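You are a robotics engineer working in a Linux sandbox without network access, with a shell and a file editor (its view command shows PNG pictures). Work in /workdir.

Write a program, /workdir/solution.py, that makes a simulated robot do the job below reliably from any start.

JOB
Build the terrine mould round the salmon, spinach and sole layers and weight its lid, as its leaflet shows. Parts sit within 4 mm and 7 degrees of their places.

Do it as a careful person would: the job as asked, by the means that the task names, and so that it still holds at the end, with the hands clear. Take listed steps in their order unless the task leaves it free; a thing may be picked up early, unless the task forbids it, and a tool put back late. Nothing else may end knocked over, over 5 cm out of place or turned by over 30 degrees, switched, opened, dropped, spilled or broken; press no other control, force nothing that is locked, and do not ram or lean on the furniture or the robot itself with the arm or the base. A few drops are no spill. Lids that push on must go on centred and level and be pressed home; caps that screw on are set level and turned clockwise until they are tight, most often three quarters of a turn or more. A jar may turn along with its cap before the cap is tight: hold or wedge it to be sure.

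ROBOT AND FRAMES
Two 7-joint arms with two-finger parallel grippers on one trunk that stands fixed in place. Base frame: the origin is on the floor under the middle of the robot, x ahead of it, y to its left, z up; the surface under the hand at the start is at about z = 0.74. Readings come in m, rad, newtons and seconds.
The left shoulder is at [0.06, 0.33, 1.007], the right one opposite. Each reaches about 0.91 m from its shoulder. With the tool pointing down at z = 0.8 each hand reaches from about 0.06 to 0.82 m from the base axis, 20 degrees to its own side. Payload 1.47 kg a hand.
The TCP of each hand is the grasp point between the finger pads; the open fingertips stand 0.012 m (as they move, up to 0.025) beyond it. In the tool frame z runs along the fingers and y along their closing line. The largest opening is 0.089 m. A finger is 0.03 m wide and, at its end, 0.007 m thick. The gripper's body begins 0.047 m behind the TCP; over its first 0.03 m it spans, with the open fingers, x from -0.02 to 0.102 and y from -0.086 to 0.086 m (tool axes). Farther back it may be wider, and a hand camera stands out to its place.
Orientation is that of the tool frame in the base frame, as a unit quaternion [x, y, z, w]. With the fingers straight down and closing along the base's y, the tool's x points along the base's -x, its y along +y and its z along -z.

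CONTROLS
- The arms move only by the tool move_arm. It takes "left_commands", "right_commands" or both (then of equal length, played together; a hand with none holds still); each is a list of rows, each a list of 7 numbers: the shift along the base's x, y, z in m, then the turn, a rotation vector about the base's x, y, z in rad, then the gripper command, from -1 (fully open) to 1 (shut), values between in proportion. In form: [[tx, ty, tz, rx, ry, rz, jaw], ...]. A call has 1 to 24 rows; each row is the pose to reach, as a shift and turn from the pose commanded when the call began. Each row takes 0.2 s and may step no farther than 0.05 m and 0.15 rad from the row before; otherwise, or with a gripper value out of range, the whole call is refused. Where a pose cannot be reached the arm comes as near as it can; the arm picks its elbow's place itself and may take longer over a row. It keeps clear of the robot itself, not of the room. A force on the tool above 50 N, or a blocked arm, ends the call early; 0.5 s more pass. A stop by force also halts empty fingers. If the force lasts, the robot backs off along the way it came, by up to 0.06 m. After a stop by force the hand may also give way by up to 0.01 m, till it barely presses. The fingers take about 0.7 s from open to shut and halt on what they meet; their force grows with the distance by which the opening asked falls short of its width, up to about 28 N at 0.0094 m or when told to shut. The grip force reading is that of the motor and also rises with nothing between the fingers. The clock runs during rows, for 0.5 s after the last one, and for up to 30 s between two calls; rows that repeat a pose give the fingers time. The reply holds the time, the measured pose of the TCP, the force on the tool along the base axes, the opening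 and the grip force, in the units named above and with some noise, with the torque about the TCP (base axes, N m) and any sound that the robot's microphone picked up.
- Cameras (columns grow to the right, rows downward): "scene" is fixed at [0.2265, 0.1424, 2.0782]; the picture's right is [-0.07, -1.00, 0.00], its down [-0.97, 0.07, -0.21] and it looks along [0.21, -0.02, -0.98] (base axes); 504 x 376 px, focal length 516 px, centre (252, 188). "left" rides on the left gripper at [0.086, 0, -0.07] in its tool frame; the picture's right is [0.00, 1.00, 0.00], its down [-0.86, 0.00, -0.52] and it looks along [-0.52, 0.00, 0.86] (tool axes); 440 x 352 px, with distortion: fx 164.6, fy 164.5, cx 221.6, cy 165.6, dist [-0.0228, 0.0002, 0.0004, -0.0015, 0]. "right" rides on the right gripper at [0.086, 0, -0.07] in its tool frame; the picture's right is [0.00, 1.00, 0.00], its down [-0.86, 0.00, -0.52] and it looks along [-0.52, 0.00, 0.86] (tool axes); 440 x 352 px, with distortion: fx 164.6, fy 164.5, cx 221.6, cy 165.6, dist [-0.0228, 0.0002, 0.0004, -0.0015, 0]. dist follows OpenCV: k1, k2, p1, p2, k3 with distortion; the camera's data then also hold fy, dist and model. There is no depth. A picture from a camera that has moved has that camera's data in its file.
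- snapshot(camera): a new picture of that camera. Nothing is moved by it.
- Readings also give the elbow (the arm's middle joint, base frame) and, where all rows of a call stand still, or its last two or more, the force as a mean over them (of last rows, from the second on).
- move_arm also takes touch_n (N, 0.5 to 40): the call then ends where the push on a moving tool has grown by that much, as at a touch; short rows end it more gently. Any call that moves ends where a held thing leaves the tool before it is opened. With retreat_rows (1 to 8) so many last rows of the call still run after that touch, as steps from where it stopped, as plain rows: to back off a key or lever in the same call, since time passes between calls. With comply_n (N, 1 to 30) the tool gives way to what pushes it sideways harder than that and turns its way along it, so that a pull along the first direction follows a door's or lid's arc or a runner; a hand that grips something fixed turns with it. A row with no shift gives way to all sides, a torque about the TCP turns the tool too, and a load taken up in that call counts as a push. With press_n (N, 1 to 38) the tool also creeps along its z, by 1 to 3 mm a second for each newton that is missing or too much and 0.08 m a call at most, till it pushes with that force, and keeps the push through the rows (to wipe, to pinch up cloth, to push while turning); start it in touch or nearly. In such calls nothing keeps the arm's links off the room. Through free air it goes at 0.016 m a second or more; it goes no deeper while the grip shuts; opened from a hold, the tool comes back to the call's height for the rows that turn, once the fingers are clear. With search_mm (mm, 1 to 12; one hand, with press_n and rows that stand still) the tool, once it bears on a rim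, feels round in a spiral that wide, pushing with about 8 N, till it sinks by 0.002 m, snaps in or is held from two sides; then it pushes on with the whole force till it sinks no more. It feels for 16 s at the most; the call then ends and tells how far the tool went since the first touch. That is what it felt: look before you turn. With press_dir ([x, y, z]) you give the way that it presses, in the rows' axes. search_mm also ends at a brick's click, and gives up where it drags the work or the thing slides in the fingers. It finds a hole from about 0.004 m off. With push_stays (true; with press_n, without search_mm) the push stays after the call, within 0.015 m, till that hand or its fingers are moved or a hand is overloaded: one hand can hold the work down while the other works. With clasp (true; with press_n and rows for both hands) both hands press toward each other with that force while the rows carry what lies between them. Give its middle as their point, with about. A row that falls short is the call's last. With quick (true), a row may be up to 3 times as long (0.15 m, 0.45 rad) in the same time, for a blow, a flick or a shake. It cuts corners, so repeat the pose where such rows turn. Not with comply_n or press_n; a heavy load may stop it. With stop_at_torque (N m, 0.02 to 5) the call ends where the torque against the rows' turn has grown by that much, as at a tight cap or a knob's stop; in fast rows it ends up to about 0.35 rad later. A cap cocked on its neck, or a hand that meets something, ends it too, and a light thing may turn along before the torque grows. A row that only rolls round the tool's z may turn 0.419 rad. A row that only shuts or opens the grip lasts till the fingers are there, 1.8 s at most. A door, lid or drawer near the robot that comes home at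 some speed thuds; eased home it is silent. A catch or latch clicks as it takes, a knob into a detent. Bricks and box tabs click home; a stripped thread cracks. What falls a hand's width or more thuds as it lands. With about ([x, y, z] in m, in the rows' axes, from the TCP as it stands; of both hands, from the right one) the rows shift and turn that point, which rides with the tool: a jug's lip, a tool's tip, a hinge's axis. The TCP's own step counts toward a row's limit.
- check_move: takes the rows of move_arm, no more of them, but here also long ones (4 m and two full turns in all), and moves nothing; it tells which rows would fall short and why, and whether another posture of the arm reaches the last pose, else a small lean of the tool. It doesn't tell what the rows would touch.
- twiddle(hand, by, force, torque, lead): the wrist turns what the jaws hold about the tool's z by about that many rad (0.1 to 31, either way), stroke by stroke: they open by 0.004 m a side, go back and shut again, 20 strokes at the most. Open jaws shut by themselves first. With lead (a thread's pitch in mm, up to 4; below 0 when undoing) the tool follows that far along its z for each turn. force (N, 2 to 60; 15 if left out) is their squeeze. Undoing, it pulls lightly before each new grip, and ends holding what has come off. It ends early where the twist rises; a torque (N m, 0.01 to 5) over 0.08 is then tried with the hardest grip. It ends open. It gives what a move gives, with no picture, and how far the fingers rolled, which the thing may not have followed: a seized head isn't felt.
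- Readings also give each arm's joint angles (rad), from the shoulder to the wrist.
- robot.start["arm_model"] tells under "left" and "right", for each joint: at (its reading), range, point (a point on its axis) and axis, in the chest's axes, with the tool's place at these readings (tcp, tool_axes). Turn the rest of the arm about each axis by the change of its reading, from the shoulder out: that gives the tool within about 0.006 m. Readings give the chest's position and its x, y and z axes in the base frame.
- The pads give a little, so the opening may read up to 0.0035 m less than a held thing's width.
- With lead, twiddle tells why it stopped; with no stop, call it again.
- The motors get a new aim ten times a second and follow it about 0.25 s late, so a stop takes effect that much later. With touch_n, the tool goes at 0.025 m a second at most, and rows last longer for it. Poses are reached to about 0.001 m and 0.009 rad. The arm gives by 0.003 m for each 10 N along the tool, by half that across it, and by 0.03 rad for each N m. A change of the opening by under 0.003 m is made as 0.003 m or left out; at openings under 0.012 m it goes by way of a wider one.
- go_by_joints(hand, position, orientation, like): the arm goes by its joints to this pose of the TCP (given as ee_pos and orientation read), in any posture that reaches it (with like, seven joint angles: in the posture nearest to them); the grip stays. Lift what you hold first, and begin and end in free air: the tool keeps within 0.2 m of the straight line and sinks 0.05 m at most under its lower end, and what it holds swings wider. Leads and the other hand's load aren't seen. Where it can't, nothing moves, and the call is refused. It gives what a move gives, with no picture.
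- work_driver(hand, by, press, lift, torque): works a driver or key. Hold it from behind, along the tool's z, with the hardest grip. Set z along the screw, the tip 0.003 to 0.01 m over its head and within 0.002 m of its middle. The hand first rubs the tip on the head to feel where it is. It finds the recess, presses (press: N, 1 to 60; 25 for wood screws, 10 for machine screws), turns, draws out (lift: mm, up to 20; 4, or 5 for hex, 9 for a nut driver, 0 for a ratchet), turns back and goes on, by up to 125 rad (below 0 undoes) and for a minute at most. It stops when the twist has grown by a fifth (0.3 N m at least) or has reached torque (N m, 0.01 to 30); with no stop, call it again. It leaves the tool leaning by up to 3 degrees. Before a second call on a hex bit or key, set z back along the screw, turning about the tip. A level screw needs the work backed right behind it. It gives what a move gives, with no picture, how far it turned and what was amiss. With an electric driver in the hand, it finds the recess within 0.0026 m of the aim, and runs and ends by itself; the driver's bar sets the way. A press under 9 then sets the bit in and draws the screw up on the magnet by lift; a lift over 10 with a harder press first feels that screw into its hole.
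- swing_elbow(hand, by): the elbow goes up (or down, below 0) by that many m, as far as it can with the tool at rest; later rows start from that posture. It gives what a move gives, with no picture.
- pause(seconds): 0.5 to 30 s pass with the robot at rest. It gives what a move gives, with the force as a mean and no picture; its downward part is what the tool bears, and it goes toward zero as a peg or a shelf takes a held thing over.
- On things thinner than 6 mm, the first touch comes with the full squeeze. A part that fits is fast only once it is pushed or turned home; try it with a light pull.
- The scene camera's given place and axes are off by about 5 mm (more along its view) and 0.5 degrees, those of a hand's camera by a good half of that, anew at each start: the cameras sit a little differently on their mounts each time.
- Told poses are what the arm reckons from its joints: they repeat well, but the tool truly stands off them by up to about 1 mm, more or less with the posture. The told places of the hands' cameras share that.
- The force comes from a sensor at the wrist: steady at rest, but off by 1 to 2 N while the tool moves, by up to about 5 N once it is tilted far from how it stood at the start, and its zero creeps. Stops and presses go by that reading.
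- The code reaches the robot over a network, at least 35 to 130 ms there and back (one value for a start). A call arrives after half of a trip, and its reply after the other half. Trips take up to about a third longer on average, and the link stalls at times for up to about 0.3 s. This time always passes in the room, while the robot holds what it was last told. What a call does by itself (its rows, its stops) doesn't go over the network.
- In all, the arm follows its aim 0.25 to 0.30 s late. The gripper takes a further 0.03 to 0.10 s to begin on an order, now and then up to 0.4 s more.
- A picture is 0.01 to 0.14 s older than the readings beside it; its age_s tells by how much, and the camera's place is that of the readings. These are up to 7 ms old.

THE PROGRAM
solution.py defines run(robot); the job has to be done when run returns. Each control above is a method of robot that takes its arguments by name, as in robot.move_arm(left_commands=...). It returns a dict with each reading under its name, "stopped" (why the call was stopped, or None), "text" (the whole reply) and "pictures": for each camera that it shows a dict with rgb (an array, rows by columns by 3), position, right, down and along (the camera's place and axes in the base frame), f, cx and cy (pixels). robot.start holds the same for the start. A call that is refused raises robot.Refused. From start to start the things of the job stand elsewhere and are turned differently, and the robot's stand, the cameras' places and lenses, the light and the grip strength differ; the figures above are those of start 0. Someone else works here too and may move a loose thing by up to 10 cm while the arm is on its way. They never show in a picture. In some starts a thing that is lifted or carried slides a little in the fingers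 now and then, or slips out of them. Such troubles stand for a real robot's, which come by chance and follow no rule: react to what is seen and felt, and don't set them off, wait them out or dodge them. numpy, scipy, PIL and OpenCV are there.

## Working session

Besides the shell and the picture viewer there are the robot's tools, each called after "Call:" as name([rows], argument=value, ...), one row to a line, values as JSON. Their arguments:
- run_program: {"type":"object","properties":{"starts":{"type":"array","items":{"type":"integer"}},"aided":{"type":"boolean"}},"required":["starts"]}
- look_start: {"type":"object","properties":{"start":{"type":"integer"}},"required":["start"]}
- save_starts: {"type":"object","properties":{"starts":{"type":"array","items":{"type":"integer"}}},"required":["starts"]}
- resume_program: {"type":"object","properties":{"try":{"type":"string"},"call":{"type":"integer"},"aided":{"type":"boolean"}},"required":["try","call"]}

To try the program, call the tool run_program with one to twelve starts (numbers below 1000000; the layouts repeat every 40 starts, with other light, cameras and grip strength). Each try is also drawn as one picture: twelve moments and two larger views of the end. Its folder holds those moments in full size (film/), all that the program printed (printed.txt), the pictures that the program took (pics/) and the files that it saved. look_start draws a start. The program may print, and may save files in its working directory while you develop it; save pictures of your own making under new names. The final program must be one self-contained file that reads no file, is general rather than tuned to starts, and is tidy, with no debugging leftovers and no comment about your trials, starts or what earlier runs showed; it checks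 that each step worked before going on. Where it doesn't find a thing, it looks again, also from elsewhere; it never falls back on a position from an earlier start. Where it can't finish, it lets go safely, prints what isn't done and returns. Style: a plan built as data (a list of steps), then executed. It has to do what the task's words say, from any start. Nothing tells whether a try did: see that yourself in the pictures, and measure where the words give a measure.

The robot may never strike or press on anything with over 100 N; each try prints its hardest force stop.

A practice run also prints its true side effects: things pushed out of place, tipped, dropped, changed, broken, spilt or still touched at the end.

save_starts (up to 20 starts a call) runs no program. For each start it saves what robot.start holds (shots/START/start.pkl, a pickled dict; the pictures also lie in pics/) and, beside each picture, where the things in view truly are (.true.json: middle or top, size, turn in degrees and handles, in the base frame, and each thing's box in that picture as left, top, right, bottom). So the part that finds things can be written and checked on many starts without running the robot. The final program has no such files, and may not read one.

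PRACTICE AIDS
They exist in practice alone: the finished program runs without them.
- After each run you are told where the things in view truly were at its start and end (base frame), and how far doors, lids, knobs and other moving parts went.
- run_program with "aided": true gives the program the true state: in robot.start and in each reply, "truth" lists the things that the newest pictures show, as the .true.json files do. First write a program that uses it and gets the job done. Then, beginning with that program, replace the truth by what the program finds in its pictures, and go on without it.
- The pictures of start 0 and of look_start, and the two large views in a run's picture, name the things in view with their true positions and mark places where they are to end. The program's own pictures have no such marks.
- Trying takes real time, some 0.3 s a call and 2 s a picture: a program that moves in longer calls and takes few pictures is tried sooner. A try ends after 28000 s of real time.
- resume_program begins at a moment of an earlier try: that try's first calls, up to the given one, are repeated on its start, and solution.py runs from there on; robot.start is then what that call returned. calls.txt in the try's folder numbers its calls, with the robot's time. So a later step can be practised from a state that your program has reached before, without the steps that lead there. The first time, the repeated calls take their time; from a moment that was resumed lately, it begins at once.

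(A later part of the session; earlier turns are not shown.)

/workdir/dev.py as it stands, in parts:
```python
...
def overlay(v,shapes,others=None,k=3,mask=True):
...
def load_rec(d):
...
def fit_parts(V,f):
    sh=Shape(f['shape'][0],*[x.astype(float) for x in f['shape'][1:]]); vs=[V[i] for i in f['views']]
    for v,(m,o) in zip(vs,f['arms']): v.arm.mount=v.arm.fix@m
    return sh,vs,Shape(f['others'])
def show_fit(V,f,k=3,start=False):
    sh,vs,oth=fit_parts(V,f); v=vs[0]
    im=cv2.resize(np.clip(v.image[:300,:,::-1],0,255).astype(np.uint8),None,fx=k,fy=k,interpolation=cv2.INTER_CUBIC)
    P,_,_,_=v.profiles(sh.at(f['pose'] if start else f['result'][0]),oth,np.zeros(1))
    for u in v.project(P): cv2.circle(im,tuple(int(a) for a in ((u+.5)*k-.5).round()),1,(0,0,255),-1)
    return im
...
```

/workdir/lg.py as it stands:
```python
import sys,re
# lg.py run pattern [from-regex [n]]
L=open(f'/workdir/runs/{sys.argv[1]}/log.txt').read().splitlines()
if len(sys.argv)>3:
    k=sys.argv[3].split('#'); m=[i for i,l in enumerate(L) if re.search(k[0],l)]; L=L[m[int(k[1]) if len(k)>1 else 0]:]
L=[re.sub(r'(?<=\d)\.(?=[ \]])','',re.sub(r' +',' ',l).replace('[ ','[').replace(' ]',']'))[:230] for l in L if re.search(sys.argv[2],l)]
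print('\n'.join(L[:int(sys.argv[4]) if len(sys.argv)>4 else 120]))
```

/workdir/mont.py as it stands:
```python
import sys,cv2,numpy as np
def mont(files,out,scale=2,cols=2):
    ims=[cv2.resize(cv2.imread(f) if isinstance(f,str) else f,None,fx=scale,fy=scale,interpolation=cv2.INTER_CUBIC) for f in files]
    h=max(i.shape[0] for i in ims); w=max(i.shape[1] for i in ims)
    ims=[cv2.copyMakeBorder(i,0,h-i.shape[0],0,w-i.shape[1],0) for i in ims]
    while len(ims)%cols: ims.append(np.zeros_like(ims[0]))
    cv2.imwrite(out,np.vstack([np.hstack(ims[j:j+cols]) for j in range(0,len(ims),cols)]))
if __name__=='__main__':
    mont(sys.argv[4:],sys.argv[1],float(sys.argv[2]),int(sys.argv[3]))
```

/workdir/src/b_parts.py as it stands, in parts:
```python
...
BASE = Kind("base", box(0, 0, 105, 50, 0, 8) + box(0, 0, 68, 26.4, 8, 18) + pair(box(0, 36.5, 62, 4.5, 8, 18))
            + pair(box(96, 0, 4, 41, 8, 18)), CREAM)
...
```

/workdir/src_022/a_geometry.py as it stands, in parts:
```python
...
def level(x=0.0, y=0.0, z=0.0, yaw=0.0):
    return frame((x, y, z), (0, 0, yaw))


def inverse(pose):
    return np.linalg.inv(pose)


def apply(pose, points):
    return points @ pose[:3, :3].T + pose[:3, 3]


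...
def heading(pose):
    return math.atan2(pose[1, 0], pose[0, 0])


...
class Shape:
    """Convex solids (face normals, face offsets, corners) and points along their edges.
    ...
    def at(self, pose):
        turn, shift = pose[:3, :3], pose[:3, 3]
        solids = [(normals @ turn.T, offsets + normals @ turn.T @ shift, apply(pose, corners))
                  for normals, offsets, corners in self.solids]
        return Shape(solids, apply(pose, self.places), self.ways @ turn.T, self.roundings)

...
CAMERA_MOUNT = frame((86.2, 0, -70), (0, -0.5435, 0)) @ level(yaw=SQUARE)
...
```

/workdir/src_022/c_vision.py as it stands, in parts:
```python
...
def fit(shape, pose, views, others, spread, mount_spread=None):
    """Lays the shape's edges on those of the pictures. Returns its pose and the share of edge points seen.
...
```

Call:
run_program(starts=[82,122,118,101,48,70,44,56,66,54,53,62])

```text
start 82: the program ran to its end; ended at 1077 s after 460 calls; force stops 0; side effects: none; picture: runs/023_start82/film.png
truly, at the start (base frame, m): mould base middle [0.693, -0.087, 0.749], turned -177.0 degrees; long wall middle [0.612, 0.12, 0.785], turned -109.0 degrees; end wall middle [0.582, 0.178, 0.785], turned -109.0 degrees; wall clamp middle [0.801, 0.161, 0.757], turned -155.0 degrees; long wall middle [0.657, 0.104, 0.785], turned -109.0 degrees; end wall middle [0.552, 0.093, 0.785], turned -109.0 degrees; wall clamp middle [0.496, 0.071, 0.761], turned -34.0 degrees; salmon layer middle [0.627, -0.349, 0.752], turned -90.0 degrees; spinach layer middle [0.705, -0.35, 0.752], turned -90.0 degrees; sole layer middle [0.549, -0.349, 0.752], turned -90.0 degrees; press lid middle [0.514, -0.123, 0.759], turned -76.0 degrees; press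 weight middle [0.816, -0.302, 0.755], turned -177.0 degrees; press weight middle [0.756, -0.21, 0.755], turned 66.0 degrees; draining rack middle [0.589, 0.128, 0.75], turned -109.0 degrees; wire rack middle [0.556, 0.39, 0.755], turned -90.0 degrees; fillet tray middle [0.627, -0.349, 0.744], turned -90.0 degrees
truly, at the end (base frame, m): mould base middle [0.693, -0.087, 0.749], turned -177.0 degrees; long wall middle [0.612, 0.12, 0.785], turned -109.0 degrees; end wall middle [0.582, 0.178, 0.785], turned -109.0 degrees; wall clamp middle [0.801, 0.161, 0.757], turned -155.0 degrees; long wall middle [0.657, 0.104, 0.785], turned -109.0 degrees; end wall middle [0.552, 0.093, 0.785], turned -109.0 degrees; wall clamp middle [0.496, 0.071, 0.761], turned -34.0 degrees; salmon layer middle [0.627, -0.349, 0.752], turned -90.0 degrees; spinach layer middle [0.705, -0.35, 0.752], turned -90.0 degrees; sole layer middle [0.549, -0.349, 0.752], turned -90.0 degrees; press lid middle [0.514, -0.123, 0.759], turned -76.0 degrees; press weight middle [0.816, -0.302, 0.755], turned -177.0 degrees; press weight middle [0.756, -0.21, 0.755], turned 66.0 degrees; wood chip cup middle [0.524, 0.537, 0.75], turned -90.0 degrees; wire rack middle [0.556, 0.39, 0.755], turned -90.0 degrees; spirit burner middle [0.606, 0.537, 0.758], turned -90.0 degrees
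Once more: the salmon layer is not where it was
Once more: the salmon layer is not where it was
Once more: the salmon layer is not where it was
Once more: the salmon layer is not where it was
Once more: the salmon layer is not where it was
Once more: the salmon layer is not where it was
Once more: the salmon layer is not where it was
Once more: the salmon layer is not where it was
Once more: the salmon layer is not where it was
Once more: the salmon layer is not where it was
Stopped, as the salmon layer does not get to its place. Not done: salmon layer, spinach layer, sole layer, long wall, end wall, clamp, lid, weight

start 122: the program ran to its end; ended at 672 s after 406 calls; force stops 0; side effects: none; picture: runs/023_start122/film.png
truly, at the start (base frame, m): mould base middle [0.693, -0.087, 0.749], turned -177.0 degrees; long wall middle [0.612, 0.12, 0.785], turned -109.0 degrees; end wall middle [0.582, 0.178, 0.785], turned -109.0 degrees; wall clamp middle [0.801, 0.161, 0.757], turned -155.0 degrees; long wall middle [0.657, 0.104, 0.785], turned -109.0 degrees; end wall middle [0.552, 0.093, 0.785], turned -109.0 degrees; wall clamp middle [0.496, 0.071, 0.761], turned -34.0 degrees; salmon layer middle [0.627, -0.349, 0.752], turned -90.0 degrees; spinach layer middle [0.705, -0.35, 0.752], turned -90.0 degrees; sole layer middle [0.549, -0.349, 0.752], turned -90.0 degrees; press lid middle [0.514, -0.123, 0.759], turned -76.0 degrees; press weight middle [0.816, -0.302, 0.755], turned -177.0 degrees; press weight middle [0.756, -0.21, 0.755], turned 66.0 degrees; draining rack middle [0.589, 0.128, 0.75], turned -109.0 degrees; fillet tray middle [0.627, -0.349, 0.744], turned -90.0 degrees; wire rack middle [0.556, 0.39, 0.755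], turned -90.0 degrees
truly, at the end (base frame, m): mould base middle [0.693, -0.087, 0.749], turned -177.0 degrees; long wall middle [0.692, -0.058, 0.785], turned -177.0 degrees; end wall middle [0.619, -0.091, 0.785], turned 93.0 degrees; wall clamp middle [0.619, -0.09, 0.817], turned -177.0 degrees; long wall middle [0.695, -0.116, 0.785], turned -177.0 degrees; end wall middle [0.767, -0.083, 0.785], turned 93.0 degrees; wall clamp middle [0.768, -0.083, 0.817], turned -177.0 degrees; sole layer middle [0.693, -0.086, 0.8], turned 3.0 degrees; press lid middle [0.693, -0.087, 0.827], turned 3.0 degrees; press weight middle [0.731, -0.084, 0.833], turned 141.0 degrees; press weight middle [0.656, -0.089, 0.833], turned -171.0 degrees; wood chip cup middle [0.524, 0.537, 0.75], turned -90.0 degrees; wire rack middle [0.556, 0.39, 0.755], turned -90.0 degrees; spirit burner middle [0.606, 0.537, 0.758], turned -90.0 degrees; sardine middle [0.533, 0.673, 0.752], turned -90.0 degrees; fillet tray middle [0.627, -0.349, 0.744], turned -90.0 degrees
The mould is built.

start 118: the program ran to its end; ended at 709 s after 407 calls; force stops 0; side effects: none; picture: runs/023_start118/film.png
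truly, at the start (base frame, m): mould base middle [0.519, -0.142, 0.749], turned -84.0 degrees; long wall middle [0.455, 0.103, 0.785], turned -89.0 degrees; end wall middle [0.407, 0.147, 0.785], turned -89.0 degrees; wall clamp middle [0.605, 0.128, 0.757], turned 43.0 degrees; long wall middle [0.503, 0.103, 0.785], turned -89.0 degrees; end wall middle [0.408, 0.057, 0.785], turned -89.0 degrees; wall clamp middle [0.279, 0.141, 0.757], turned 133.0 degrees; salmon layer middle [0.421, -0.367, 0.752], turned -89.0 degrees; spinach layer middle [0.499, -0.365, 0.752], turned -89.0 degrees; sole layer middle [0.343, -0.368, 0.752], turned -89.0 degrees; press lid middle [0.401, -0.183, 0.759], turned 78.0 degrees; press weight middle [0.62, 0.046, 0.755], turned 131.0 degrees; press weight middle [0.69, -0.357, 0.755], turned -31.0 degrees; fillet tray middle [0.421, -0.367, 0.744], turned -89.0 degrees; draining rack middle [0.431, 0.102, 0.75], turned -89.0 degrees
truly, at the end (base frame, m): mould base middle [0.519, -0.142, 0.749], turned -84.0 degrees; long wall middle [0.49, -0.145, 0.785], turned 96.0 degrees; end wall middle [0.527, -0.216, 0.785], turned -174.0 degrees; wall clamp middle [0.511, -0.067, 0.817], turned 96.0 degrees; long wall middle [0.548, -0.139, 0.785], turned -84.0 degrees; end wall middle [0.512, -0.068, 0.785], turned -174.0 degrees; wall clamp middle [0.527, -0.216, 0.817], turned -84.0 degrees; press lid middle [0.52, -0.141, 0.827], turned 95.0 degrees; press weight middle [0.523, -0.178, 0.833], turned 53.0 degrees; press weight middle [0.516, -0.104, 0.833], turned -63.0 degrees; spirit burner middle [0.406, 0.537, 0.758], turned -90.0 degrees; wood chip cup middle [0.324, 0.537, 0.75], turned -90.0 degrees; wire rack middle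 [0.356, 0.39, 0.755], turned -90.0 degrees; fillet tray middle [0.421, -0.367, 0.744], turned -89.0 degrees; drip plate middle [0.516, 0.395, 0.757], turned -90.0 degrees; sardine middle [0.333, 0.673, 0.752], turned -90.0 degrees
The mould is built.

start 101: the program ran to its end; ended at 1113 s after 613 calls; force stops 0; side effects: none; picture: runs/023_start101/film.png
truly, at the start (base frame, m): mould base middle [0.68, 0.031, 0.749], turned -111.0 degrees; long wall middle [0.677, 0.269, 0.785], turned -94.0 degrees; end wall middle [0.633, 0.318, 0.785], turned -94.0 degrees; wall clamp middle [0.477, 0.37, 0.757], turned -178.0 degrees; long wall middle [0.725, 0.266, 0.785], turned -94.0 degrees; end wall middle [0.626, 0.228, 0.785], turned -94.0 degrees; wall clamp middle [0.503, 0.166, 0.757], turned 30.0 degrees; salmon layer middle [0.624, -0.228, 0.752], turned -91.0 degrees; spinach layer middle [0.702, -0.229, 0.752], turned -91.0 degrees; sole layer middle [0.546, -0.226, 0.752], turned -91.0 degrees; press lid middle [0.55, 0.039, 0.759], turned -87.0 degrees; press weight middle [0.829, 0.111, 0.755], turned -26.0 degrees; press weight middle [0.839, -0.053, 0.755], turned -11.0 degrees; draining rack middle [0.653, 0.271, 0.75], turned -94.0 degrees; wire rack middle [0.556, 0.54, 0.755], turned -90.0 degrees; fillet tray middle [0.624, -0.228, 0.744], turned -91.0 degrees
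truly, at the end (base frame, m): mould base middle [0.68, 0.031, 0.749], turned -111.0 degrees; long wall middle [0.707, 0.021, 0.785], turned -111.0 degrees; end wall middle [0.653, -0.038, 0.785], turned 159.0 degrees; wall clamp middle [0.706, 0.101, 0.817], turned -111.0 degrees; long wall middle [0.653, 0.042, 0.785], turned 69.0 degrees; end wall middle [0.705, 0.101, 0.785], turned 159.0 degrees; wall clamp middle [0.653, -0.038, 0.817], turned 70.0 degrees; press lid middle [0.679, 0.031, 0.827], turned 69.0 degrees; press weight middle [0.666, -0.005, 0.833], turned 29.0 degrees; press weight middle [0.693, 0.065, 0.833], turned 36.0 degrees; wire rack middle [0.556, 0.54, 0.755], turned -90.0 degrees; wood chip cup middle [0.524, 0.687, 0.75], turned -90.0 degrees; spirit burner middle [0.606, 0.687, 0.758], turned -90.0 degrees; draining rack middle [0.654, 0.271, 0.75], turned -94.0 degrees; fillet tray middle [0.624, -0.228, 0.744], turned -91.0 degrees; drip plate middle [0.716, 0.545, 0.757], turned -90.0 degrees
Once more: the left arm was stopped: stopped in row 4 (left hand): the held thing left the tool; the commanded pose is now the measured one
Once more: the end wall sticks
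Once more: the end wall is not where it was
The mould is built.

start 48: the program ran to its end; ended at 644 s after 397 calls; force stops 0; side effects: none; picture: runs/023_start48/film.png
truly, at the start (base frame, m): mould base middle [0.618, -0.016, 0.749], turned 88.0 degrees; long wall middle [0.648, 0.251, 0.785], turned -87.0 degrees; end wall middle [0.598, 0.294, 0.785], turned -87.0 degrees; wall clamp middle [0.459, 0.143, 0.757], turned -132.0 degrees; long wall middle [0.696, 0.254, 0.785], turned -87.0 degrees; end wall middle [0.602, 0.204, 0.785], turned -87.0 degrees; wall clamp middle [0.741, 0.081, 0.757], turned 157.0 degrees; salmon layer middle [0.558, -0.275, 0.752], turned -86.0 degrees; spinach layer middle [0.636, -0.27, 0.752], turned -86.0 degrees; sole layer middle [0.48, -0.28, 0.752], turned -86.0 degrees; press lid middle [0.474, -0.088, 0.759], turned -110.0 degrees; press weight middle [0.76, -0.015, 0.755], turned 80.0 degrees; press weight middle [0.473, 0.035, 0.755], turned -53.0 degrees; draining rack middle [0.624, 0.25, 0.75], turned -87.0 degrees; wire rack middle [0.506, 0.49, 0.755], turned -90.0 degrees; drip plate middle [0.666, 0.495, 0.757], turned -90.0 degrees
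truly, at the end (base frame, m): mould base middle [0.618, -0.016, 0.749], turned 88.0 degrees; long wall middle [0.589, -0.016, 0.785], turned 88.0 degrees; end wall middle [0.616, -0.092, 0.785], turned 178.0 degrees; wall clamp middle [0.622, 0.057, 0.817], turned -92.0 degrees; long wall middle [0.647, -0.018, 0.785], turned -92.0 degrees; end wall middle [0.622, 0.057, 0.785], turned 178.0 degrees; wall clamp middle [0.615, -0.092, 0.817], turned 88.0 degrees; press lid middle [0.618, -0.017, 0.827], turned -92.0 degrees; press weight middle [0.62, 0.02, 0.833], turned 170.0 degrees; press weight middle [0.617, -0.054, 0.833], turned -3.0 degrees; wire rack middle [0.506, 0.49, 0.755], turned -90.0 degrees; wood chip cup middle [0.474, 0.637, 0.75], turned -90.0 degrees; spirit burner middle [0.556, 0.637, 0.758], turned -90.0 degrees; fillet tray middle [0.558, -0.275, 0.744], turned -86.0 degrees; drip plate middle [0.666, 0.495, 0.757], turned -90.0 degrees; draining rack middle [0.624, 0.25, 0.75], turned -87.0 degrees
The mould is built.

start 70: the program ran to its end; ended at 699 s after 417 calls; force stops 0; side effects: none; picture: runs/023_start70/film.png
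truly, at the start (base frame, m): mould base middle [0.655, -0.019, 0.749], turned -86.0 degrees; long wall middle [0.61, 0.261, 0.785], turned -84.0 degrees; end wall middle [0.558, 0.301, 0.785], turned -84.0 degrees; wall clamp middle [0.466, 0.29, 0.749], turned -152.0 degrees; long wall middle [0.658, 0.266, 0.785], turned -84.0 degrees; end wall middle [0.567, 0.211, 0.785], turned -84.0 degrees; wall clamp middle [0.746, 0.14, 0.757], turned -53.0 degrees; salmon layer middle [0.566, -0.278, 0.752], turned -92.0 degrees; spinach layer middle [0.644, -0.281, 0.752], turned -92.0 degrees; sole layer middle [0.488, -0.275, 0.752], turned -92.0 degrees; press lid middle [0.473, -0.05, 0.759], turned -65.0 degrees; press weight middle [0.755, -0.102, 0.755], turned 0.0 degrees; press weight middle [0.551, 0.069, 0.755], turned -150.0 degrees; fillet tray middle [0.566, -0.278, 0.744], turned -92.0 degrees; draining rack middle [0.586, 0.259, 0.75], turned -84.0 degrees
truly, at the end (base frame, m): mould base middle [0.655, -0.019, 0.749], turned -86.0 degrees; long wall middle [0.625, -0.021, 0.785], turned 94.0 degrees; end wall middle [0.661, -0.093, 0.785], turned -175.0 degrees; wall clamp middle [0.649, 0.055, 0.817], turned -86.0 degrees; long wall middle [0.684, -0.017, 0.785], turned 94.0 degrees; end wall middle [0.649, 0.055, 0.785], turned -176.0 degrees; wall clamp middle [0.66, -0.093, 0.817], turned -86.0 degrees; press lid middle [0.655, -0.019, 0.827], turned -86.0 degrees; press weight middle [0.658, -0.056, 0.833], turned 95.0 degrees; press weight middle [0.652, 0.019, 0.833], turned 87.0 degrees; wire rack middle [0.506, 0.49, 0.755], turned -90.0 degrees; wood chip cup middle [0.474, 0.637, 0.75], turned -90.0 degrees; spirit burner middle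 [0.556, 0.637, 0.758], turned -90.0 degrees; fillet tray middle [0.566, -0.278, 0.744], turned -92.0 degrees; drip plate middle [0.666, 0.495, 0.757], turned -90.0 degrees; draining rack middle [0.586, 0.259, 0.75], turned -84.0 degrees
The mould is built.

start 44: the program ran to its end; ended at 683 s after 402 calls; force stops 0; side effects: none; picture: runs/023_start44/film.png
truly, at the start (base frame, m): mould base middle [0.661, -0.092, 0.749], turned 92.0 degrees; long wall middle [0.634, 0.171, 0.785], turned -96.0 degrees; end wall middle [0.591, 0.22, 0.785], turned -96.0 degrees; wall clamp middle [0.445, -0.012, 0.757], turned -105.0 degrees; long wall middle [0.682, 0.166, 0.785], turned -96.0 degrees; end wall middle [0.582, 0.131, 0.785], turned -96.0 degrees; wall clamp middle [0.457, 0.137, 0.757], turned 138.0 degrees; salmon layer middle [0.609, -0.322, 0.752], turned -89.0 degrees; spinach layer middle [0.687, -0.321, 0.752], turned -89.0 degrees; sole layer middle [0.531, -0.323, 0.752], turned -89.0 degrees; press lid middle [0.793, 0.032, 0.759], turned 88.0 degrees; press weight middle [0.799, -0.318, 0.755], turned -85.0 degrees; press weight middle [0.54, -0.023, 0.755], turned -25.0 degrees; fillet tray middle [0.609, -0.322, 0.744], turned -89.0 degrees; draining rack middle [0.61, 0.173, 0.75], turned -96.0 degrees; wire rack middle [0.506, 0.44, 0.755], turned -90.0 degrees
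truly, at the end (base frame, m): mould base middle [0.661, -0.092, 0.749], turned 92.0 degrees; long wall middle [0.69, -0.091, 0.785], turned -88.0 degrees; end wall middle [0.659, -0.017, 0.785], turned -178.0 degrees; wall clamp middle [0.663, -0.166, 0.817], turned -88.0 degrees; long wall middle [0.632, -0.093, 0.785], turned 92.0 degrees; end wall middle [0.662, -0.166, 0.785], turned -178.0 degrees; wall clamp middle [0.658, -0.017, 0.817], turned -88.0 degrees; press lid middle [0.661, -0.092, 0.827], turned 91.0 degrees; press weight middle [0.661, -0.129, 0.833], turned 165.0 degrees; press weight middle [0.66, -0.056, 0.833], turned -105.0 degrees; wire rack middle [0.506, 0.44, 0.755], turned -90.0 degrees; fillet tray middle [0.609, -0.322, 0.744], turned -89.0 degrees; drip plate middle [0.666, 0.445, 0.757], turned -90.0 degrees
The mould is built.

start 56: the program ran to its end; ended at 668 s after 402 calls; force stops 0; side effects: none; picture: runs/023_start56/film.png
truly, at the start (base frame, m): mould base middle [0.644, -0.089, 0.749], turned -91.0 degrees; long wall middle [0.631, 0.156, 0.785], turned -84.0 degrees; end wall middle [0.579, 0.196, 0.785], turned -84.0 degrees; wall clamp middle [0.557, 0.302, 0.757], turned 132.0 degrees; long wall middle [0.679, 0.161, 0.785], turned -84.0 degrees; end wall middle [0.588, 0.107, 0.785], turned -84.0 degrees; wall clamp middle [0.454, 0.234, 0.757], turned 39.0 degrees; salmon layer middle [0.568, -0.322, 0.752], turned -91.0 degrees; spinach layer middle [0.646, -0.323, 0.752], turned -91.0 degrees; sole layer middle [0.49, -0.321, 0.752], turned -91.0 degrees; press lid middle [0.474, -0.052, 0.759], turned -122.0 degrees; press weight middle [0.744, -0.294, 0.755], turned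 -8.0 degrees; press weight middle [0.764, -0.087, 0.755], turned 77.0 degrees; fillet tray middle [0.568, -0.322, 0.744], turned -91.0 degrees; draining rack middle [0.608, 0.154, 0.75], turned -84.0 degrees; wire rack middle [0.506, 0.44, 0.755], turned -90.0 degrees
truly, at the end (base frame, m): mould base middle [0.644, -0.089, 0.749], turned -91.0 degrees; long wall middle [0.673, -0.089, 0.785], turned -92.0 degrees; end wall middle [0.647, -0.014, 0.785], turned 179.0 degrees; wall clamp middle [0.647, -0.014, 0.817], turned -91.0 degrees; long wall middle [0.615, -0.088, 0.785], turned -92.0 degrees; end wall middle [0.643, -0.163, 0.785], turned 179.0 degrees; wall clamp middle [0.642, -0.163, 0.817], turned 89.0 degrees; sole layer middle [0.645, -0.089, 0.8], turned -91.0 degrees; press lid middle [0.645, -0.089, 0.827], turned -91.0 degrees; press weight middle [0.645, -0.051, 0.833], turned -104.0 degrees; press weight middle [0.645, -0.126, 0.833], turned -16.0 degrees; wire rack middle [0.506, 0.44, 0.755], turned -90.0 degrees; wood chip cup middle [0.474, 0.587, 0.75], turned -90.0 degrees; spirit burner middle [0.556, 0.587, 0.758], turned -90.0 degrees; fillet tray middle [0.568, -0.322, 0.744], turned -91.0 degrees; sardine middle [0.483, 0.723, 0.752], turned -90.0 degrees
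The mould is built.

start 66: the program ran to its end; ended at 744 s after 459 calls; force stops 0; side effects: none; picture: runs/023_start66/film.png
truly, at the start (base frame, m): mould base middle [0.685, 0.031, 0.749], turned -90.0 degrees; long wall middle [0.655, 0.251, 0.785], turned -90.0 degrees; end wall middle [0.607, 0.296, 0.785], turned -90.0 degrees; wall clamp middle [0.485, 0.127, 0.757], turned -28.0 degrees; long wall middle [0.703, 0.251, 0.785], turned -90.0 degrees; end wall middle [0.607, 0.206, 0.785], turned -90.0 degrees; wall clamp middle [0.533, 0.404, 0.757], turned -55.0 degrees; salmon layer middle [0.671, -0.209, 0.752], turned -79.0 degrees; spinach layer middle [0.748, -0.194, 0.752], turned -79.0 degrees; sole layer middle [0.594, -0.223, 0.752], turned -79.0 degrees; press lid middle [0.552, -0.005, 0.759], turned -131.0 degrees; press weight middle [0.786, 0.193, 0.755], turned 11.0 degrees; press weight middle [0.803, 0.123, 0.755], turned -175.0 degrees; draining rack middle [0.631, 0.251, 0.75], turned -90.0 degrees; fillet tray middle [0.671, -0.209, 0.744], turned -79.0 degrees
truly, at the end (base frame, m): mould base middle [0.685, 0.031, 0.749], turned -90.0 degrees; long wall middle [0.656, 0.031, 0.785], turned 90.0 degrees; end wall middle [0.685, -0.044, 0.785], turned 180.0 degrees; wall clamp middle [0.685, -0.044, 0.817], turned 90.0 degrees; long wall middle [0.714, 0.031, 0.785], turned 90.0 degrees; end wall middle [0.686, 0.105, 0.785], turned 180.0 degrees; wall clamp middle [0.685, 0.105, 0.817], turned -90.0 degrees; press lid middle [0.686, 0.03, 0.827], turned 90.0 degrees; press weight middle [0.687, 0.068, 0.833], turned -78.0 degrees; press weight middle [0.686, -0.008, 0.833], turned 95.0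 degrees; wire rack middle [0.556, 0.54, 0.755], turned -90.0 degrees; wood chip cup middle [0.524, 0.687, 0.75], turned -90.0 degrees; spirit burner middle [0.606, 0.687, 0.758], turned -90.0 degrees; draining rack middle [0.631, 0.251, 0.75], turned -90.0 degrees; drip plate middle [0.716, 0.545, 0.757], turned -90.0 degrees
The mould is built.

start 54: the program ran to its end; ended at 847 s after 472 calls; force stops 0; side effects: none; picture: runs/023_start54/film.png
truly, at the start (base frame, m): mould base middle [0.634, 0.008, 0.749], turned 169.0 degrees; long wall middle [0.62, 0.215, 0.785], turned -90.0 degrees; end wall middle [0.572, 0.26, 0.785], turned -90.0 degrees; wall clamp middle [0.76, 0.183, 0.757], turned -100.0 degrees; long wall middle [0.668, 0.215, 0.785], turned -90.0 degrees; end wall middle [0.572, 0.17, 0.785], turned -90.0 degrees; wall clamp middle [0.439, 0.193, 0.757], turned 115.0 degrees; salmon layer middle [0.632, -0.277, 0.752], turned -91.0 degrees; spinach layer middle [0.71, -0.278, 0.752], turned -91.0 degrees; sole layer middle [0.554, -0.276, 0.752], turned -91.0 degrees; press lid middle [0.457, 0.015, 0.759], turned 83.0 degrees; press weight middle [0.539, -0.133, 0.755], turned 124.0 degrees; press weight middle [0.728, -0.123, 0.755], turned -36.0 degrees; fillet tray middle [0.632, -0.277, 0.744], turned -91.0 degrees; draining rack middle [0.596, 0.215, 0.75], turned -90.0 degrees; wire rack middle [0.506, 0.49, 0.755], turned -90.0 degrees
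truly, at the end (base frame, m): mould base middle [0.634, 0.008, 0.749], turned 169.0 degrees; long wall middle [0.629, -0.021, 0.785], turned 169.0 degrees; end wall middle [0.56, 0.021, 0.785], turned -100.0 degrees; wall clamp middle [0.56, 0.021, 0.817], turned 170.0 degrees; long wall middle [0.639, 0.036, 0.785], turned 170.0 degrees; end wall middle [0.708, -0.005, 0.785], turned -100.0 degrees; wall clamp middle [0.707, -0.006, 0.817], turned 169.0 degrees; sole layer middle [0.634, 0.008, 0.8], turned -10.0 degrees; press lid middle [0.633, 0.007, 0.827], turned 169.0 degrees; press weight middle [0.596, 0.014, 0.833], turned -108.0 degrees; press weight middle [0.669, 0.001, 0.833], turned -115.0 degrees; wire rack middle [0.506, 0.49, 0.755], turned -90.0 degrees; wood chip cup middle [0.474, 0.637, 0.75], turned -90.0 degrees; spirit burner middle [0.556, 0.637, 0.758], turned -90.0 degrees; drip plate middle [0.666, 0.495, 0.757], turned -90.0 degrees; fillet tray middle [0.632, -0.277, 0.744], turned -91.0 degrees
Once more: the right arm was stopped: stopped in row 5 (right hand): the held thing left the tool; the commanded pose is now the measured one
Once more: the right arm was stopped: stopped in row 5 (right hand): the held thing left the tool; the commanded pose is now the measured one
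The mould is built.

start 53: the program ran to its end; ended at 753 s after 428 calls; force stops 0; side effects: none; picture: runs/023_start53/film.png
truly, at the start (base frame, m): mould base middle [0.618, -0.041, 0.749], turned -91.0 degrees; long wall middle [0.572, 0.238, 0.785], turned -77.0 degrees; end wall middle [0.515, 0.271, 0.785], turned -77.0 degrees; wall clamp middle [0.767, 0.246, 0.757], turned 47.0 degrees; long wall middle [0.618, 0.249, 0.785], turned -77.0 degrees; end wall middle [0.535, 0.183, 0.785], turned -77.0 degrees; wall clamp middle [0.465, 0.071, 0.757], turned 68.0 degrees; salmon layer middle [0.559, -0.27, 0.752], turned -95.0 degrees; spinach layer middle [0.637, -0.277, 0.752], turned -95.0 degrees; sole layer middle [0.481, -0.263, 0.752], turned -95.0 degrees; press lid middle [0.496, -0.067, 0.759], turned 104.0 degrees; press weight middle [0.762, 0.053, 0.755], turned -38.0 degrees; press weight middle [0.763, -0.188, 0.755], turned -82.0 degrees; draining rack middle [0.548, 0.232, 0.75], turned -77.0 degrees; fillet tray middle [0.559, -0.27, 0.744], turned -95.0 degrees
truly, at the end (base frame, m): mould base middle [0.618, -0.041, 0.749], turned -91.0 degrees; long wall middle [0.589, -0.041, 0.785], turned 89.0 degrees; end wall middle [0.619, 0.033, 0.785], turned 179.0 degrees; wall clamp middle [0.618, 0.033, 0.817], turned 89.0 degrees; long wall middle [0.647, -0.042, 0.785], turned 89.0 degrees; end wall middle [0.617, -0.116, 0.785], turned 179.0 degrees; wall clamp middle [0.617, -0.116, 0.817], turned 89.0 degrees; press lid middle [0.618, -0.043, 0.827], turned 89.0 degrees; press weight middle [0.619, -0.005, 0.833], turned -122.0 degrees; press weight middle [0.617, -0.08, 0.833], turned -166.0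 degrees; wire rack middle [0.506, 0.49, 0.755], turned -90.0 degrees; wood chip cup middle [0.474, 0.637, 0.75], turned -90.0 degrees; spirit burner middle [0.556, 0.637, 0.758], turned -90.0 degrees; fillet tray middle [0.559, -0.27, 0.744], turned -95.0 degrees; draining rack middle [0.548, 0.232, 0.75], turned -77.0 degrees; drip plate middle [0.666, 0.495, 0.757], turned -90.0 degrees
Once more: the weight is not where it was
The mould is built.

start 62: the program ran to its end; ended at 795 s after 466 calls; force stops 0; side effects: none; picture: runs/023_start62/film.png
truly, at the start (base frame, m): mould base middle [0.589, 0.016, 0.749], turned -91.0 degrees; long wall middle [0.57, 0.265, 0.785], turned -90.0 degrees; end wall middle [0.522, 0.31, 0.785], turned -90.0 degrees; wall clamp middle [0.407, 0.143, 0.757], turned -65.0 degrees; long wall middle [0.618, 0.265, 0.785], turned -90.0 degrees; end wall middle [0.522, 0.22, 0.785], turned -90.0 degrees; wall clamp middle [0.652, 0.408, 0.757], turned -172.0 degrees; salmon layer middle [0.558, -0.226, 0.752], turned -89.0 degrees; spinach layer middle [0.636, -0.226, 0.752], turned -89.0 degrees; sole layer middle [0.48, -0.227, 0.752], turned -89.0 degrees; press lid middle [0.476, 0.001, 0.759], turned -84.0 degrees; press weight middle [0.751, 0.079, 0.755], turned -162.0 degrees; press weight middle [0.751, -0.113, 0.755], turned 83.0 degrees; fillet tray middle [0.558, -0.226, 0.744], turned -89.0 degrees; draining rack middle [0.546, 0.265, 0.75], turned -90.0 degrees
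truly, at the end (base frame, m): mould base middle [0.589, 0.016, 0.749], turned -91.0 degrees; long wall middle [0.56, 0.016, 0.785], turned 89.0 degrees; end wall middle [0.588, -0.059, 0.785], turned 179.0 degrees; wall clamp middle [0.588, -0.059, 0.817], turned 89.0 degrees; long wall middle [0.618, 0.016, 0.785], turned -91.0 degrees; end wall middle [0.592, 0.09, 0.785], turned 179.0 degrees; wall clamp middle [0.59, 0.09, 0.817], turned 89.0 degrees; press lid middle [0.59, 0.015, 0.827], turned -91.0 degrees; press weight middle [0.591, 0.053, 0.833], turned 114.0 degrees; press weight middle [0.59, -0.023, 0.833], turned -1.0 degrees; wire rack middle [0.456, 0.54, 0.755], turned -90.0 degrees; wood chip cup middle [0.424, 0.687, 0.75], turned -90.0 degrees; drip plate middle [0.616, 0.545, 0.757], turned -90.0 degrees; spirit burner middle [0.506, 0.687, 0.758], turned -90.0 degrees; draining rack middle [0.546, 0.265, 0.75], turned -90.0 degrees; fillet tray middle [0.558, -0.226, 0.744], turned -89.0 degrees
Once more: the clamp is not seen in its place
The mould is built.
```

```bash
cd /workdir; python3 lg.py 023_start82 'CHOOSE|TROUBLE|^locate|rack|calib|sight|look|mould' | cut -c1-150 | head -60 | awk '/look/{printf "%s ",$2; next}{print}'; python3 - <<'E'
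from dev import *
V,F=load_rec('023_start82')
ks=[k for k,f in enumerate(F) if f['who']=='sight'][:6]
print(ks,[F[k]['views'] for k in ks])
mont([show_fit(V,F[k],2) for k in ks[:4]],'v/a.png',1,2)
E
```

```text
0 1 2 3 4 5 6 7 8 calibrate right [687.3 -82.8 740.1] 0.52 [-3.1 1.6 -0.6] [5.4 16.4 0.2]
9 10 11 calibrate left [692.8 -85.6 740] 0.83 [0.7 1.9 -1.5] [0.8 -2 -5.3]
locate tray [624.6 -348.1 743.9] tilt 0 90 0.37
locate salmon layer [624.5 -364.4 752.8] tilt 0 90 0.39
locate spinach layer [703.3 -349.9 752.5] tilt 0 88 0.44
locate sole layer [546.9 -353.4 752.6] tilt 0 90 0.61
 candidate 0 rack [587.4 129 749.1] tilt 0 0.0 0.25 0.43 0.27
 candidate 1 rack [628.6 114.7 748.7] tilt 0 0.0 0.16 0.3 0.17
 candidate 2 rack [553.1 141.1 749] tilt 0 0.0 0.13 0.27 0.15
locate rack [587.4 129 749.1] tilt 0 -109 0.27
rack [588.1 129.3 739] -109 0.49990608648173124
locate clamp [797.1 163.1 757.9] tilt 3 116 0.55
locate clamp [493.7 72 762.8] tilt 4 54 0.4
locate weight [755.8 -207.9 754.9] tilt 0 15 0.52
locate weight [815.6 -300.2 754.9] tilt 0 15 0.48
locate lid [513.3 -121.9 759.5] tilt 0 104 0.44
CHOOSE salmon layer [624.5 -364.4 744.3] [0 0 18] right cost 0.2 tilt 0 depth 14.5 lean 0.0 at [0 0 17]
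12 sight salmon layer [627.5 -359.7 744.3] [3 4.7 0.1] [-0.1 0 7.9] 0.79
13 sight salmon layer [627.5 -359.6 744.4] [-0 0 0.1] [-0.2 0.1 -0.2] 0.11
TROUBLE the salmon layer is not where it was
14 15 16 mould [694.8 -82.5 739.3] [2.2 3 -0.7] [-1.4 1.4 5.7] 0.54
17 18 19 locate salmon layer [620.6 -352.1 755.1] tilt 2 90 0.4
20 21 22 23 24 25 locate salmon layer [625 -353.7 751.4] tilt 2 89 0.49
26 27 28 locate salmon layer [620.9 -352.2 755.4] tilt 2 90 0.4
CHOOSE salmon layer [620.5 -351.8 746.6] [0 0 18] right cost 0.2 tilt 0 depth 14.5 lean 0.0 at [0 0 17]
29 sight salmon layer [627.4 -353.6 745.4] [6.9 -1.8 -1.2] [-20.2 8 3.9] 0.84
30 sight salmon layer [627.3 -353.7 746.1] [-0 -0.1 0.8] [27.2 -8.4 3.5] 0.19
TROUBLE the salmon layer is not where it was
31 [45, 46, 47, 48, 197, 198] [[12], [12], [12, 13], [13], [29], [29]]
```

View /workdir/v/a.png

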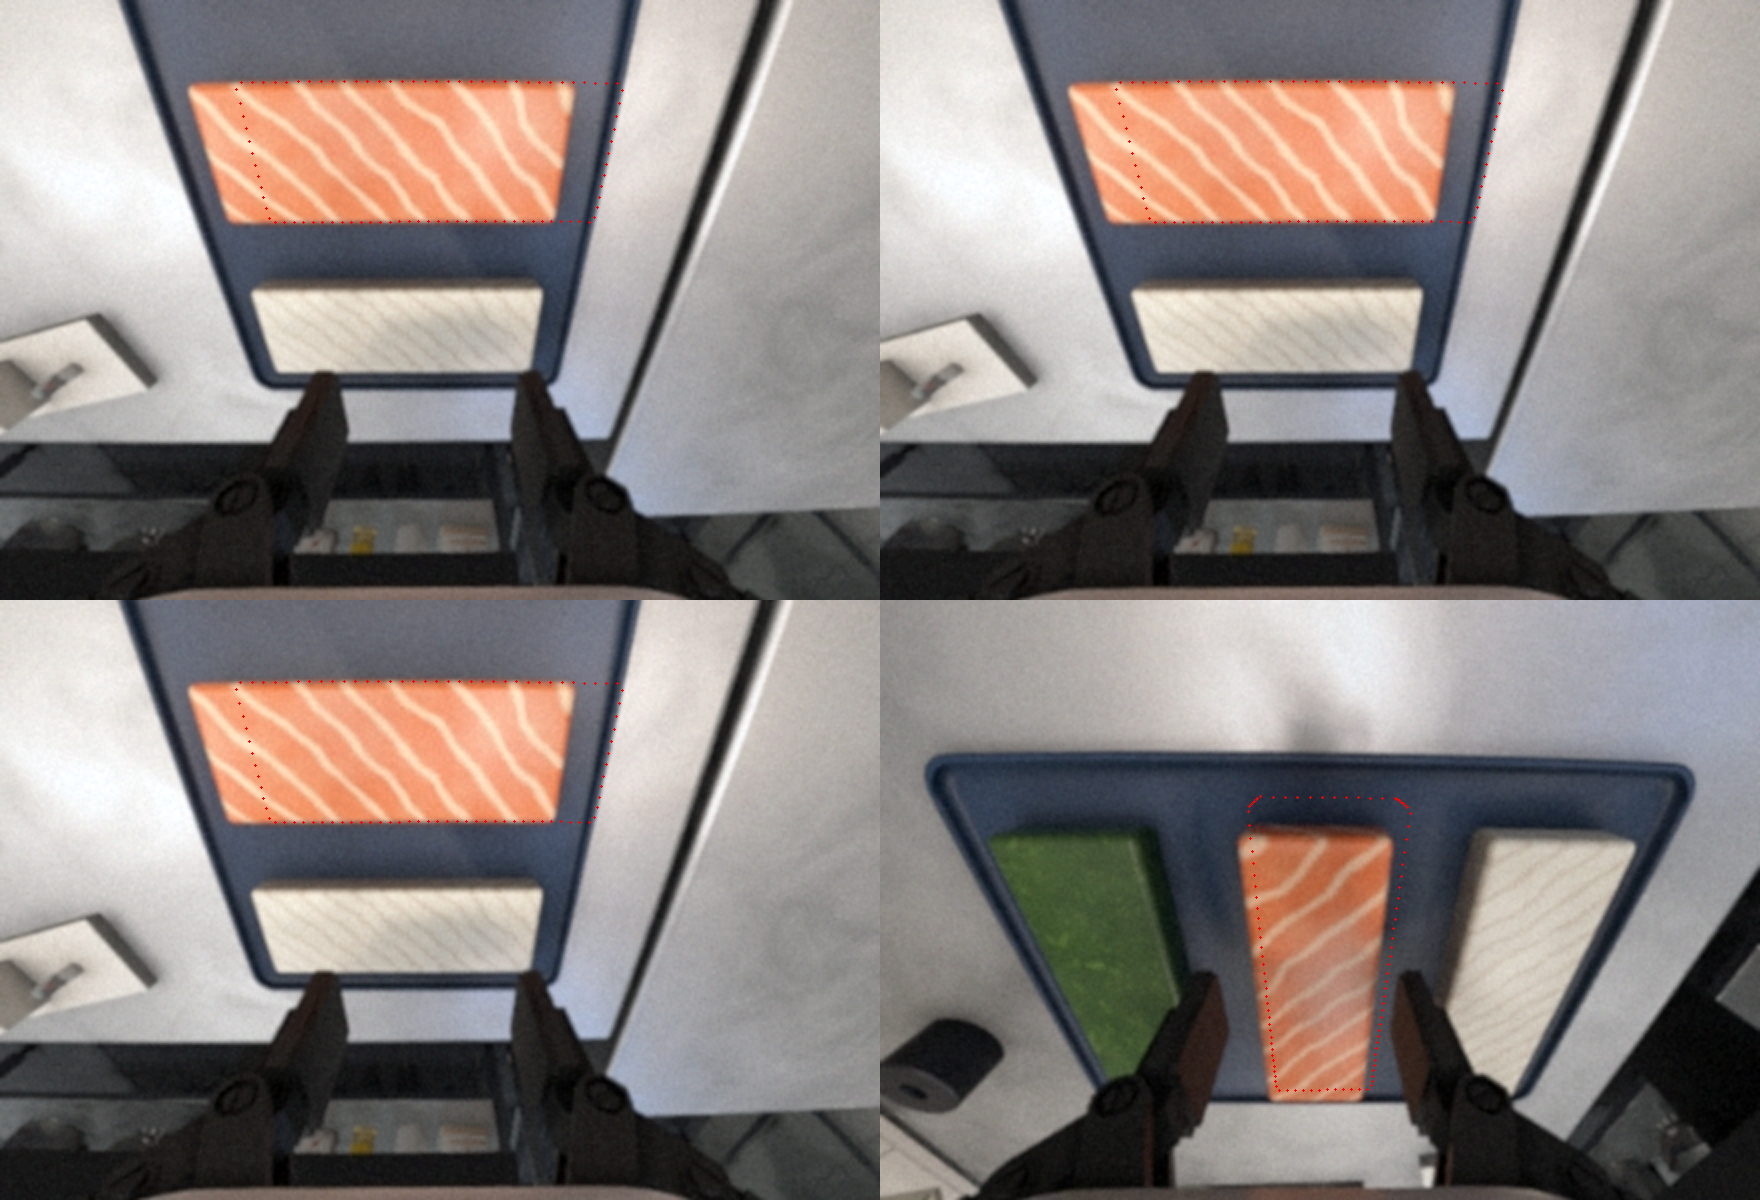

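```bash
cd /workdir && grep -h '^calibrate' runs/0{16,19,20,21,22,23}_*/log.txt | sed 's/\[[^]]*\]//' | awk '{print $3}' | sort -n | tr '\n' ' '; python3 - <<'E'
from dev import *
V,F=load_rec('023_start82')
ks=[k for k,f in enumerate(F) if f['who']=='calibrate']
f=F[ks[0]]; print(f['pose'][:3,3],np.degrees(heading(f['pose'])),f['result'][0][:3,3],np.degrees(heading(f['result'][0])),f['views'])
sh,vs,oth=fit_parts(V,f)
m=inverse(CAMERA_MOUNT)@V[12].arm.mount
for v in vs: v.arm.mount=V[12].arm.mount
ims=[overlay(v,[sh.at(f['result'][0])],k=2,mask=False) for v in vs[:3]+vs[4:5]]
mont(ims,'v/a.png',1,2)
E
```

```text
0.52 0.66 0.71 0.71 0.72 0.72 0.72 0.73 0.73 0.73 0.73 0.73 0.73 0.74 0.74 0.74 0.74 0.74 0.74 0.74 0.74 0.74 0.75 0.75 0.75 0.75 0.76 0.76 0.76 0.76 0.76 0.76 0.76 0.76 0.76 0.77 0.77 0.77 0.77 0.77 0.77 0.78 0.78 0.78 0.78 0.78 0.78 0.78 0.78 0.78 0.78 0.78 0.78 0.79 0.79 0.79 0.79 0.79 0.79 0.79 0.79 0.79 0.79 0.79 0.79 0.79 0.79 0.79 0.79 0.79 0.79 0.79 0.8 0.8 0.8 0.8 0.8 0.8 0.8 0.8 0.8 0.8 0.8 0.8 0.8 0.81 0.81 0.81 0.81 0.81 0.81 0.81 0.81 0.81 0.81 0.81 0.81 0.82 0.82 0.82 0.82 0.83 0.83 0.83 0.83 0.83 0.84 0.84 0.84 0.84 0.84 0.84 0.84 0.85 0.85 0.85 0.85 0.85 0.86 0.88 [690. -82. 740.] 2.4813832913248293 [687.28 -82.76 740.09] 3.4022918876517854 [6, 7, 8, 3, 4, 5]
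```

View /workdir/v/a.png

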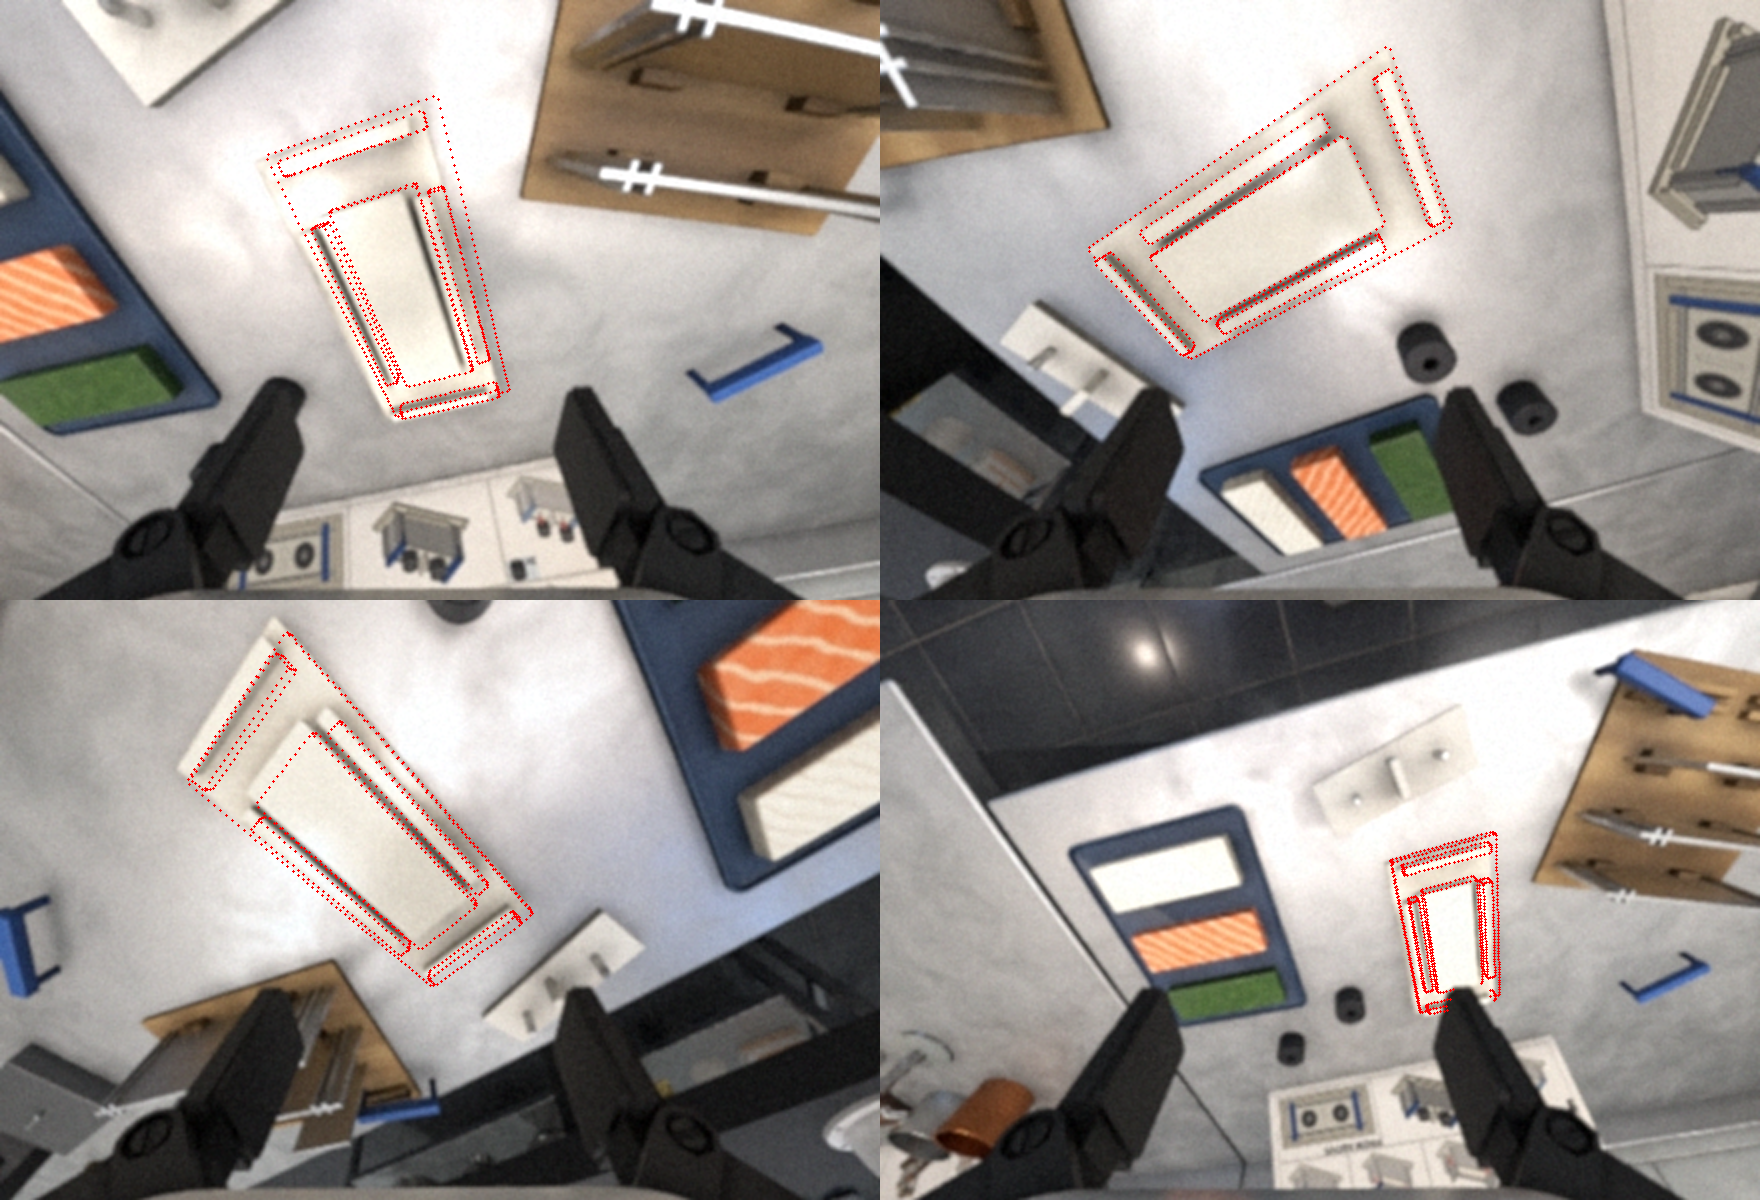

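```bash
cd /workdir && cat > c1.py <<'E'
from dev import *
import os
def one(d):
    V,F=load_rec(d); out=[]
    for f in [f for f in F if f['who']=='calibrate'][:2]:
        sh,vs,oth=fit_parts(V,f); arm=vs[0].arm
        for v in vs: v.arm=arm
        res=[]; t0=time.time()
        for dx,dy in ((0,0),(4,0),(-4,0),(0,4),(0,-4),(3,3),(-3,-3)):
            arm.mount=CAMERA_MOUNT
            p,s=fit(BASE.shape,f['pose']@level(dx,dy),vs,Shape(),f['spread'],f['mount_spread'])
            res.append((s,p,arm.mount))
        b=max(res,key=lambda r:r[0])
        pt=apply(CAMERA_MOUNT,np.array([[0,0,170.]]))
        dev=[np.linalg.norm(apply(r[2]@inverse(CAMERA_MOUNT),pt)-apply(b[2]@inverse(CAMERA_MOUNT),pt)) for r in res]
        out.append(f"{d} {arm.name[0]} {f['result'][1]:.2f} "+' '.join(f'{r[0]:.2f}/{e:.1f}' for r,e in zip(res,dev))+f' {time.time()-t0:.0f}s')
    return '\n'.join(out)
if __name__=='__main__':
    from multiprocessing import Pool
    ds=sorted(os.path.basename(p) for r in sys.argv[1:] for p in glob.glob(f'runs/{r}_*'))
    for l in Pool(2).imap(one,ds): print(l,flush=True)
E
OMP_NUM_THREADS=1 timeout 570 python3 c1.py 023 022 019 016 > o1 2>&1; wc -l o1; head -3 o1; python3 - <<'E'
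import re
n=0;bad=0
for l in open('/workdir/o1'):
    v=[(float(a),float(b)) for a,b in re.findall(r'(\d\.\d\d)/(\d+\.\d)',l)]
    n+=len(v); k=sum(b>.5 for a,b in v); bad+=k
    if k: print(l.strip())
print(n,bad)
E
```

```text
96 o1
016_start1 r 0.74 0.74/0.1 0.73/0.1 0.73/0.0 0.73/0.3 0.74/0.0 0.73/0.2 0.73/0.2 6s
016_start1 l 0.82 0.82/0.0 0.82/0.0 0.82/0.0 0.82/0.0 0.82/0.0 0.82/0.0 0.82/0.0 5s
016_start10 r 0.78 0.78/0.0 0.78/0.1 0.78/0.0 0.78/0.0 0.78/0.1 0.78/0.0 0.78/0.0 6s
016_start7 r 0.79 0.79/0.2 0.79/0.2 0.79/0.0 0.61/5.2 0.80/0.0 0.63/3.4 0.79/0.2 5s
016_start7 l 0.84 0.84/0.0 0.62/4.5 0.84/0.0 0.84/0.0 0.64/4.7 0.84/0.0 0.84/0.0 6s
019_start30 r 0.74 0.74/0.1 0.58/4.4 0.73/0.2 0.59/4.2 0.74/0.2 0.59/4.0 0.74/0.0 6s
023_start62 r 0.74 0.74/0.0 0.74/0.1 0.75/0.0 0.74/0.2 0.64/3.4 0.74/0.1 0.63/3.5 5s
023_start82 r 0.52 0.52/6.4 0.74/0.0 0.74/0.0 0.52/6.4 0.74/0.0 0.74/0.0 0.52/6.5 5s
672 12
```

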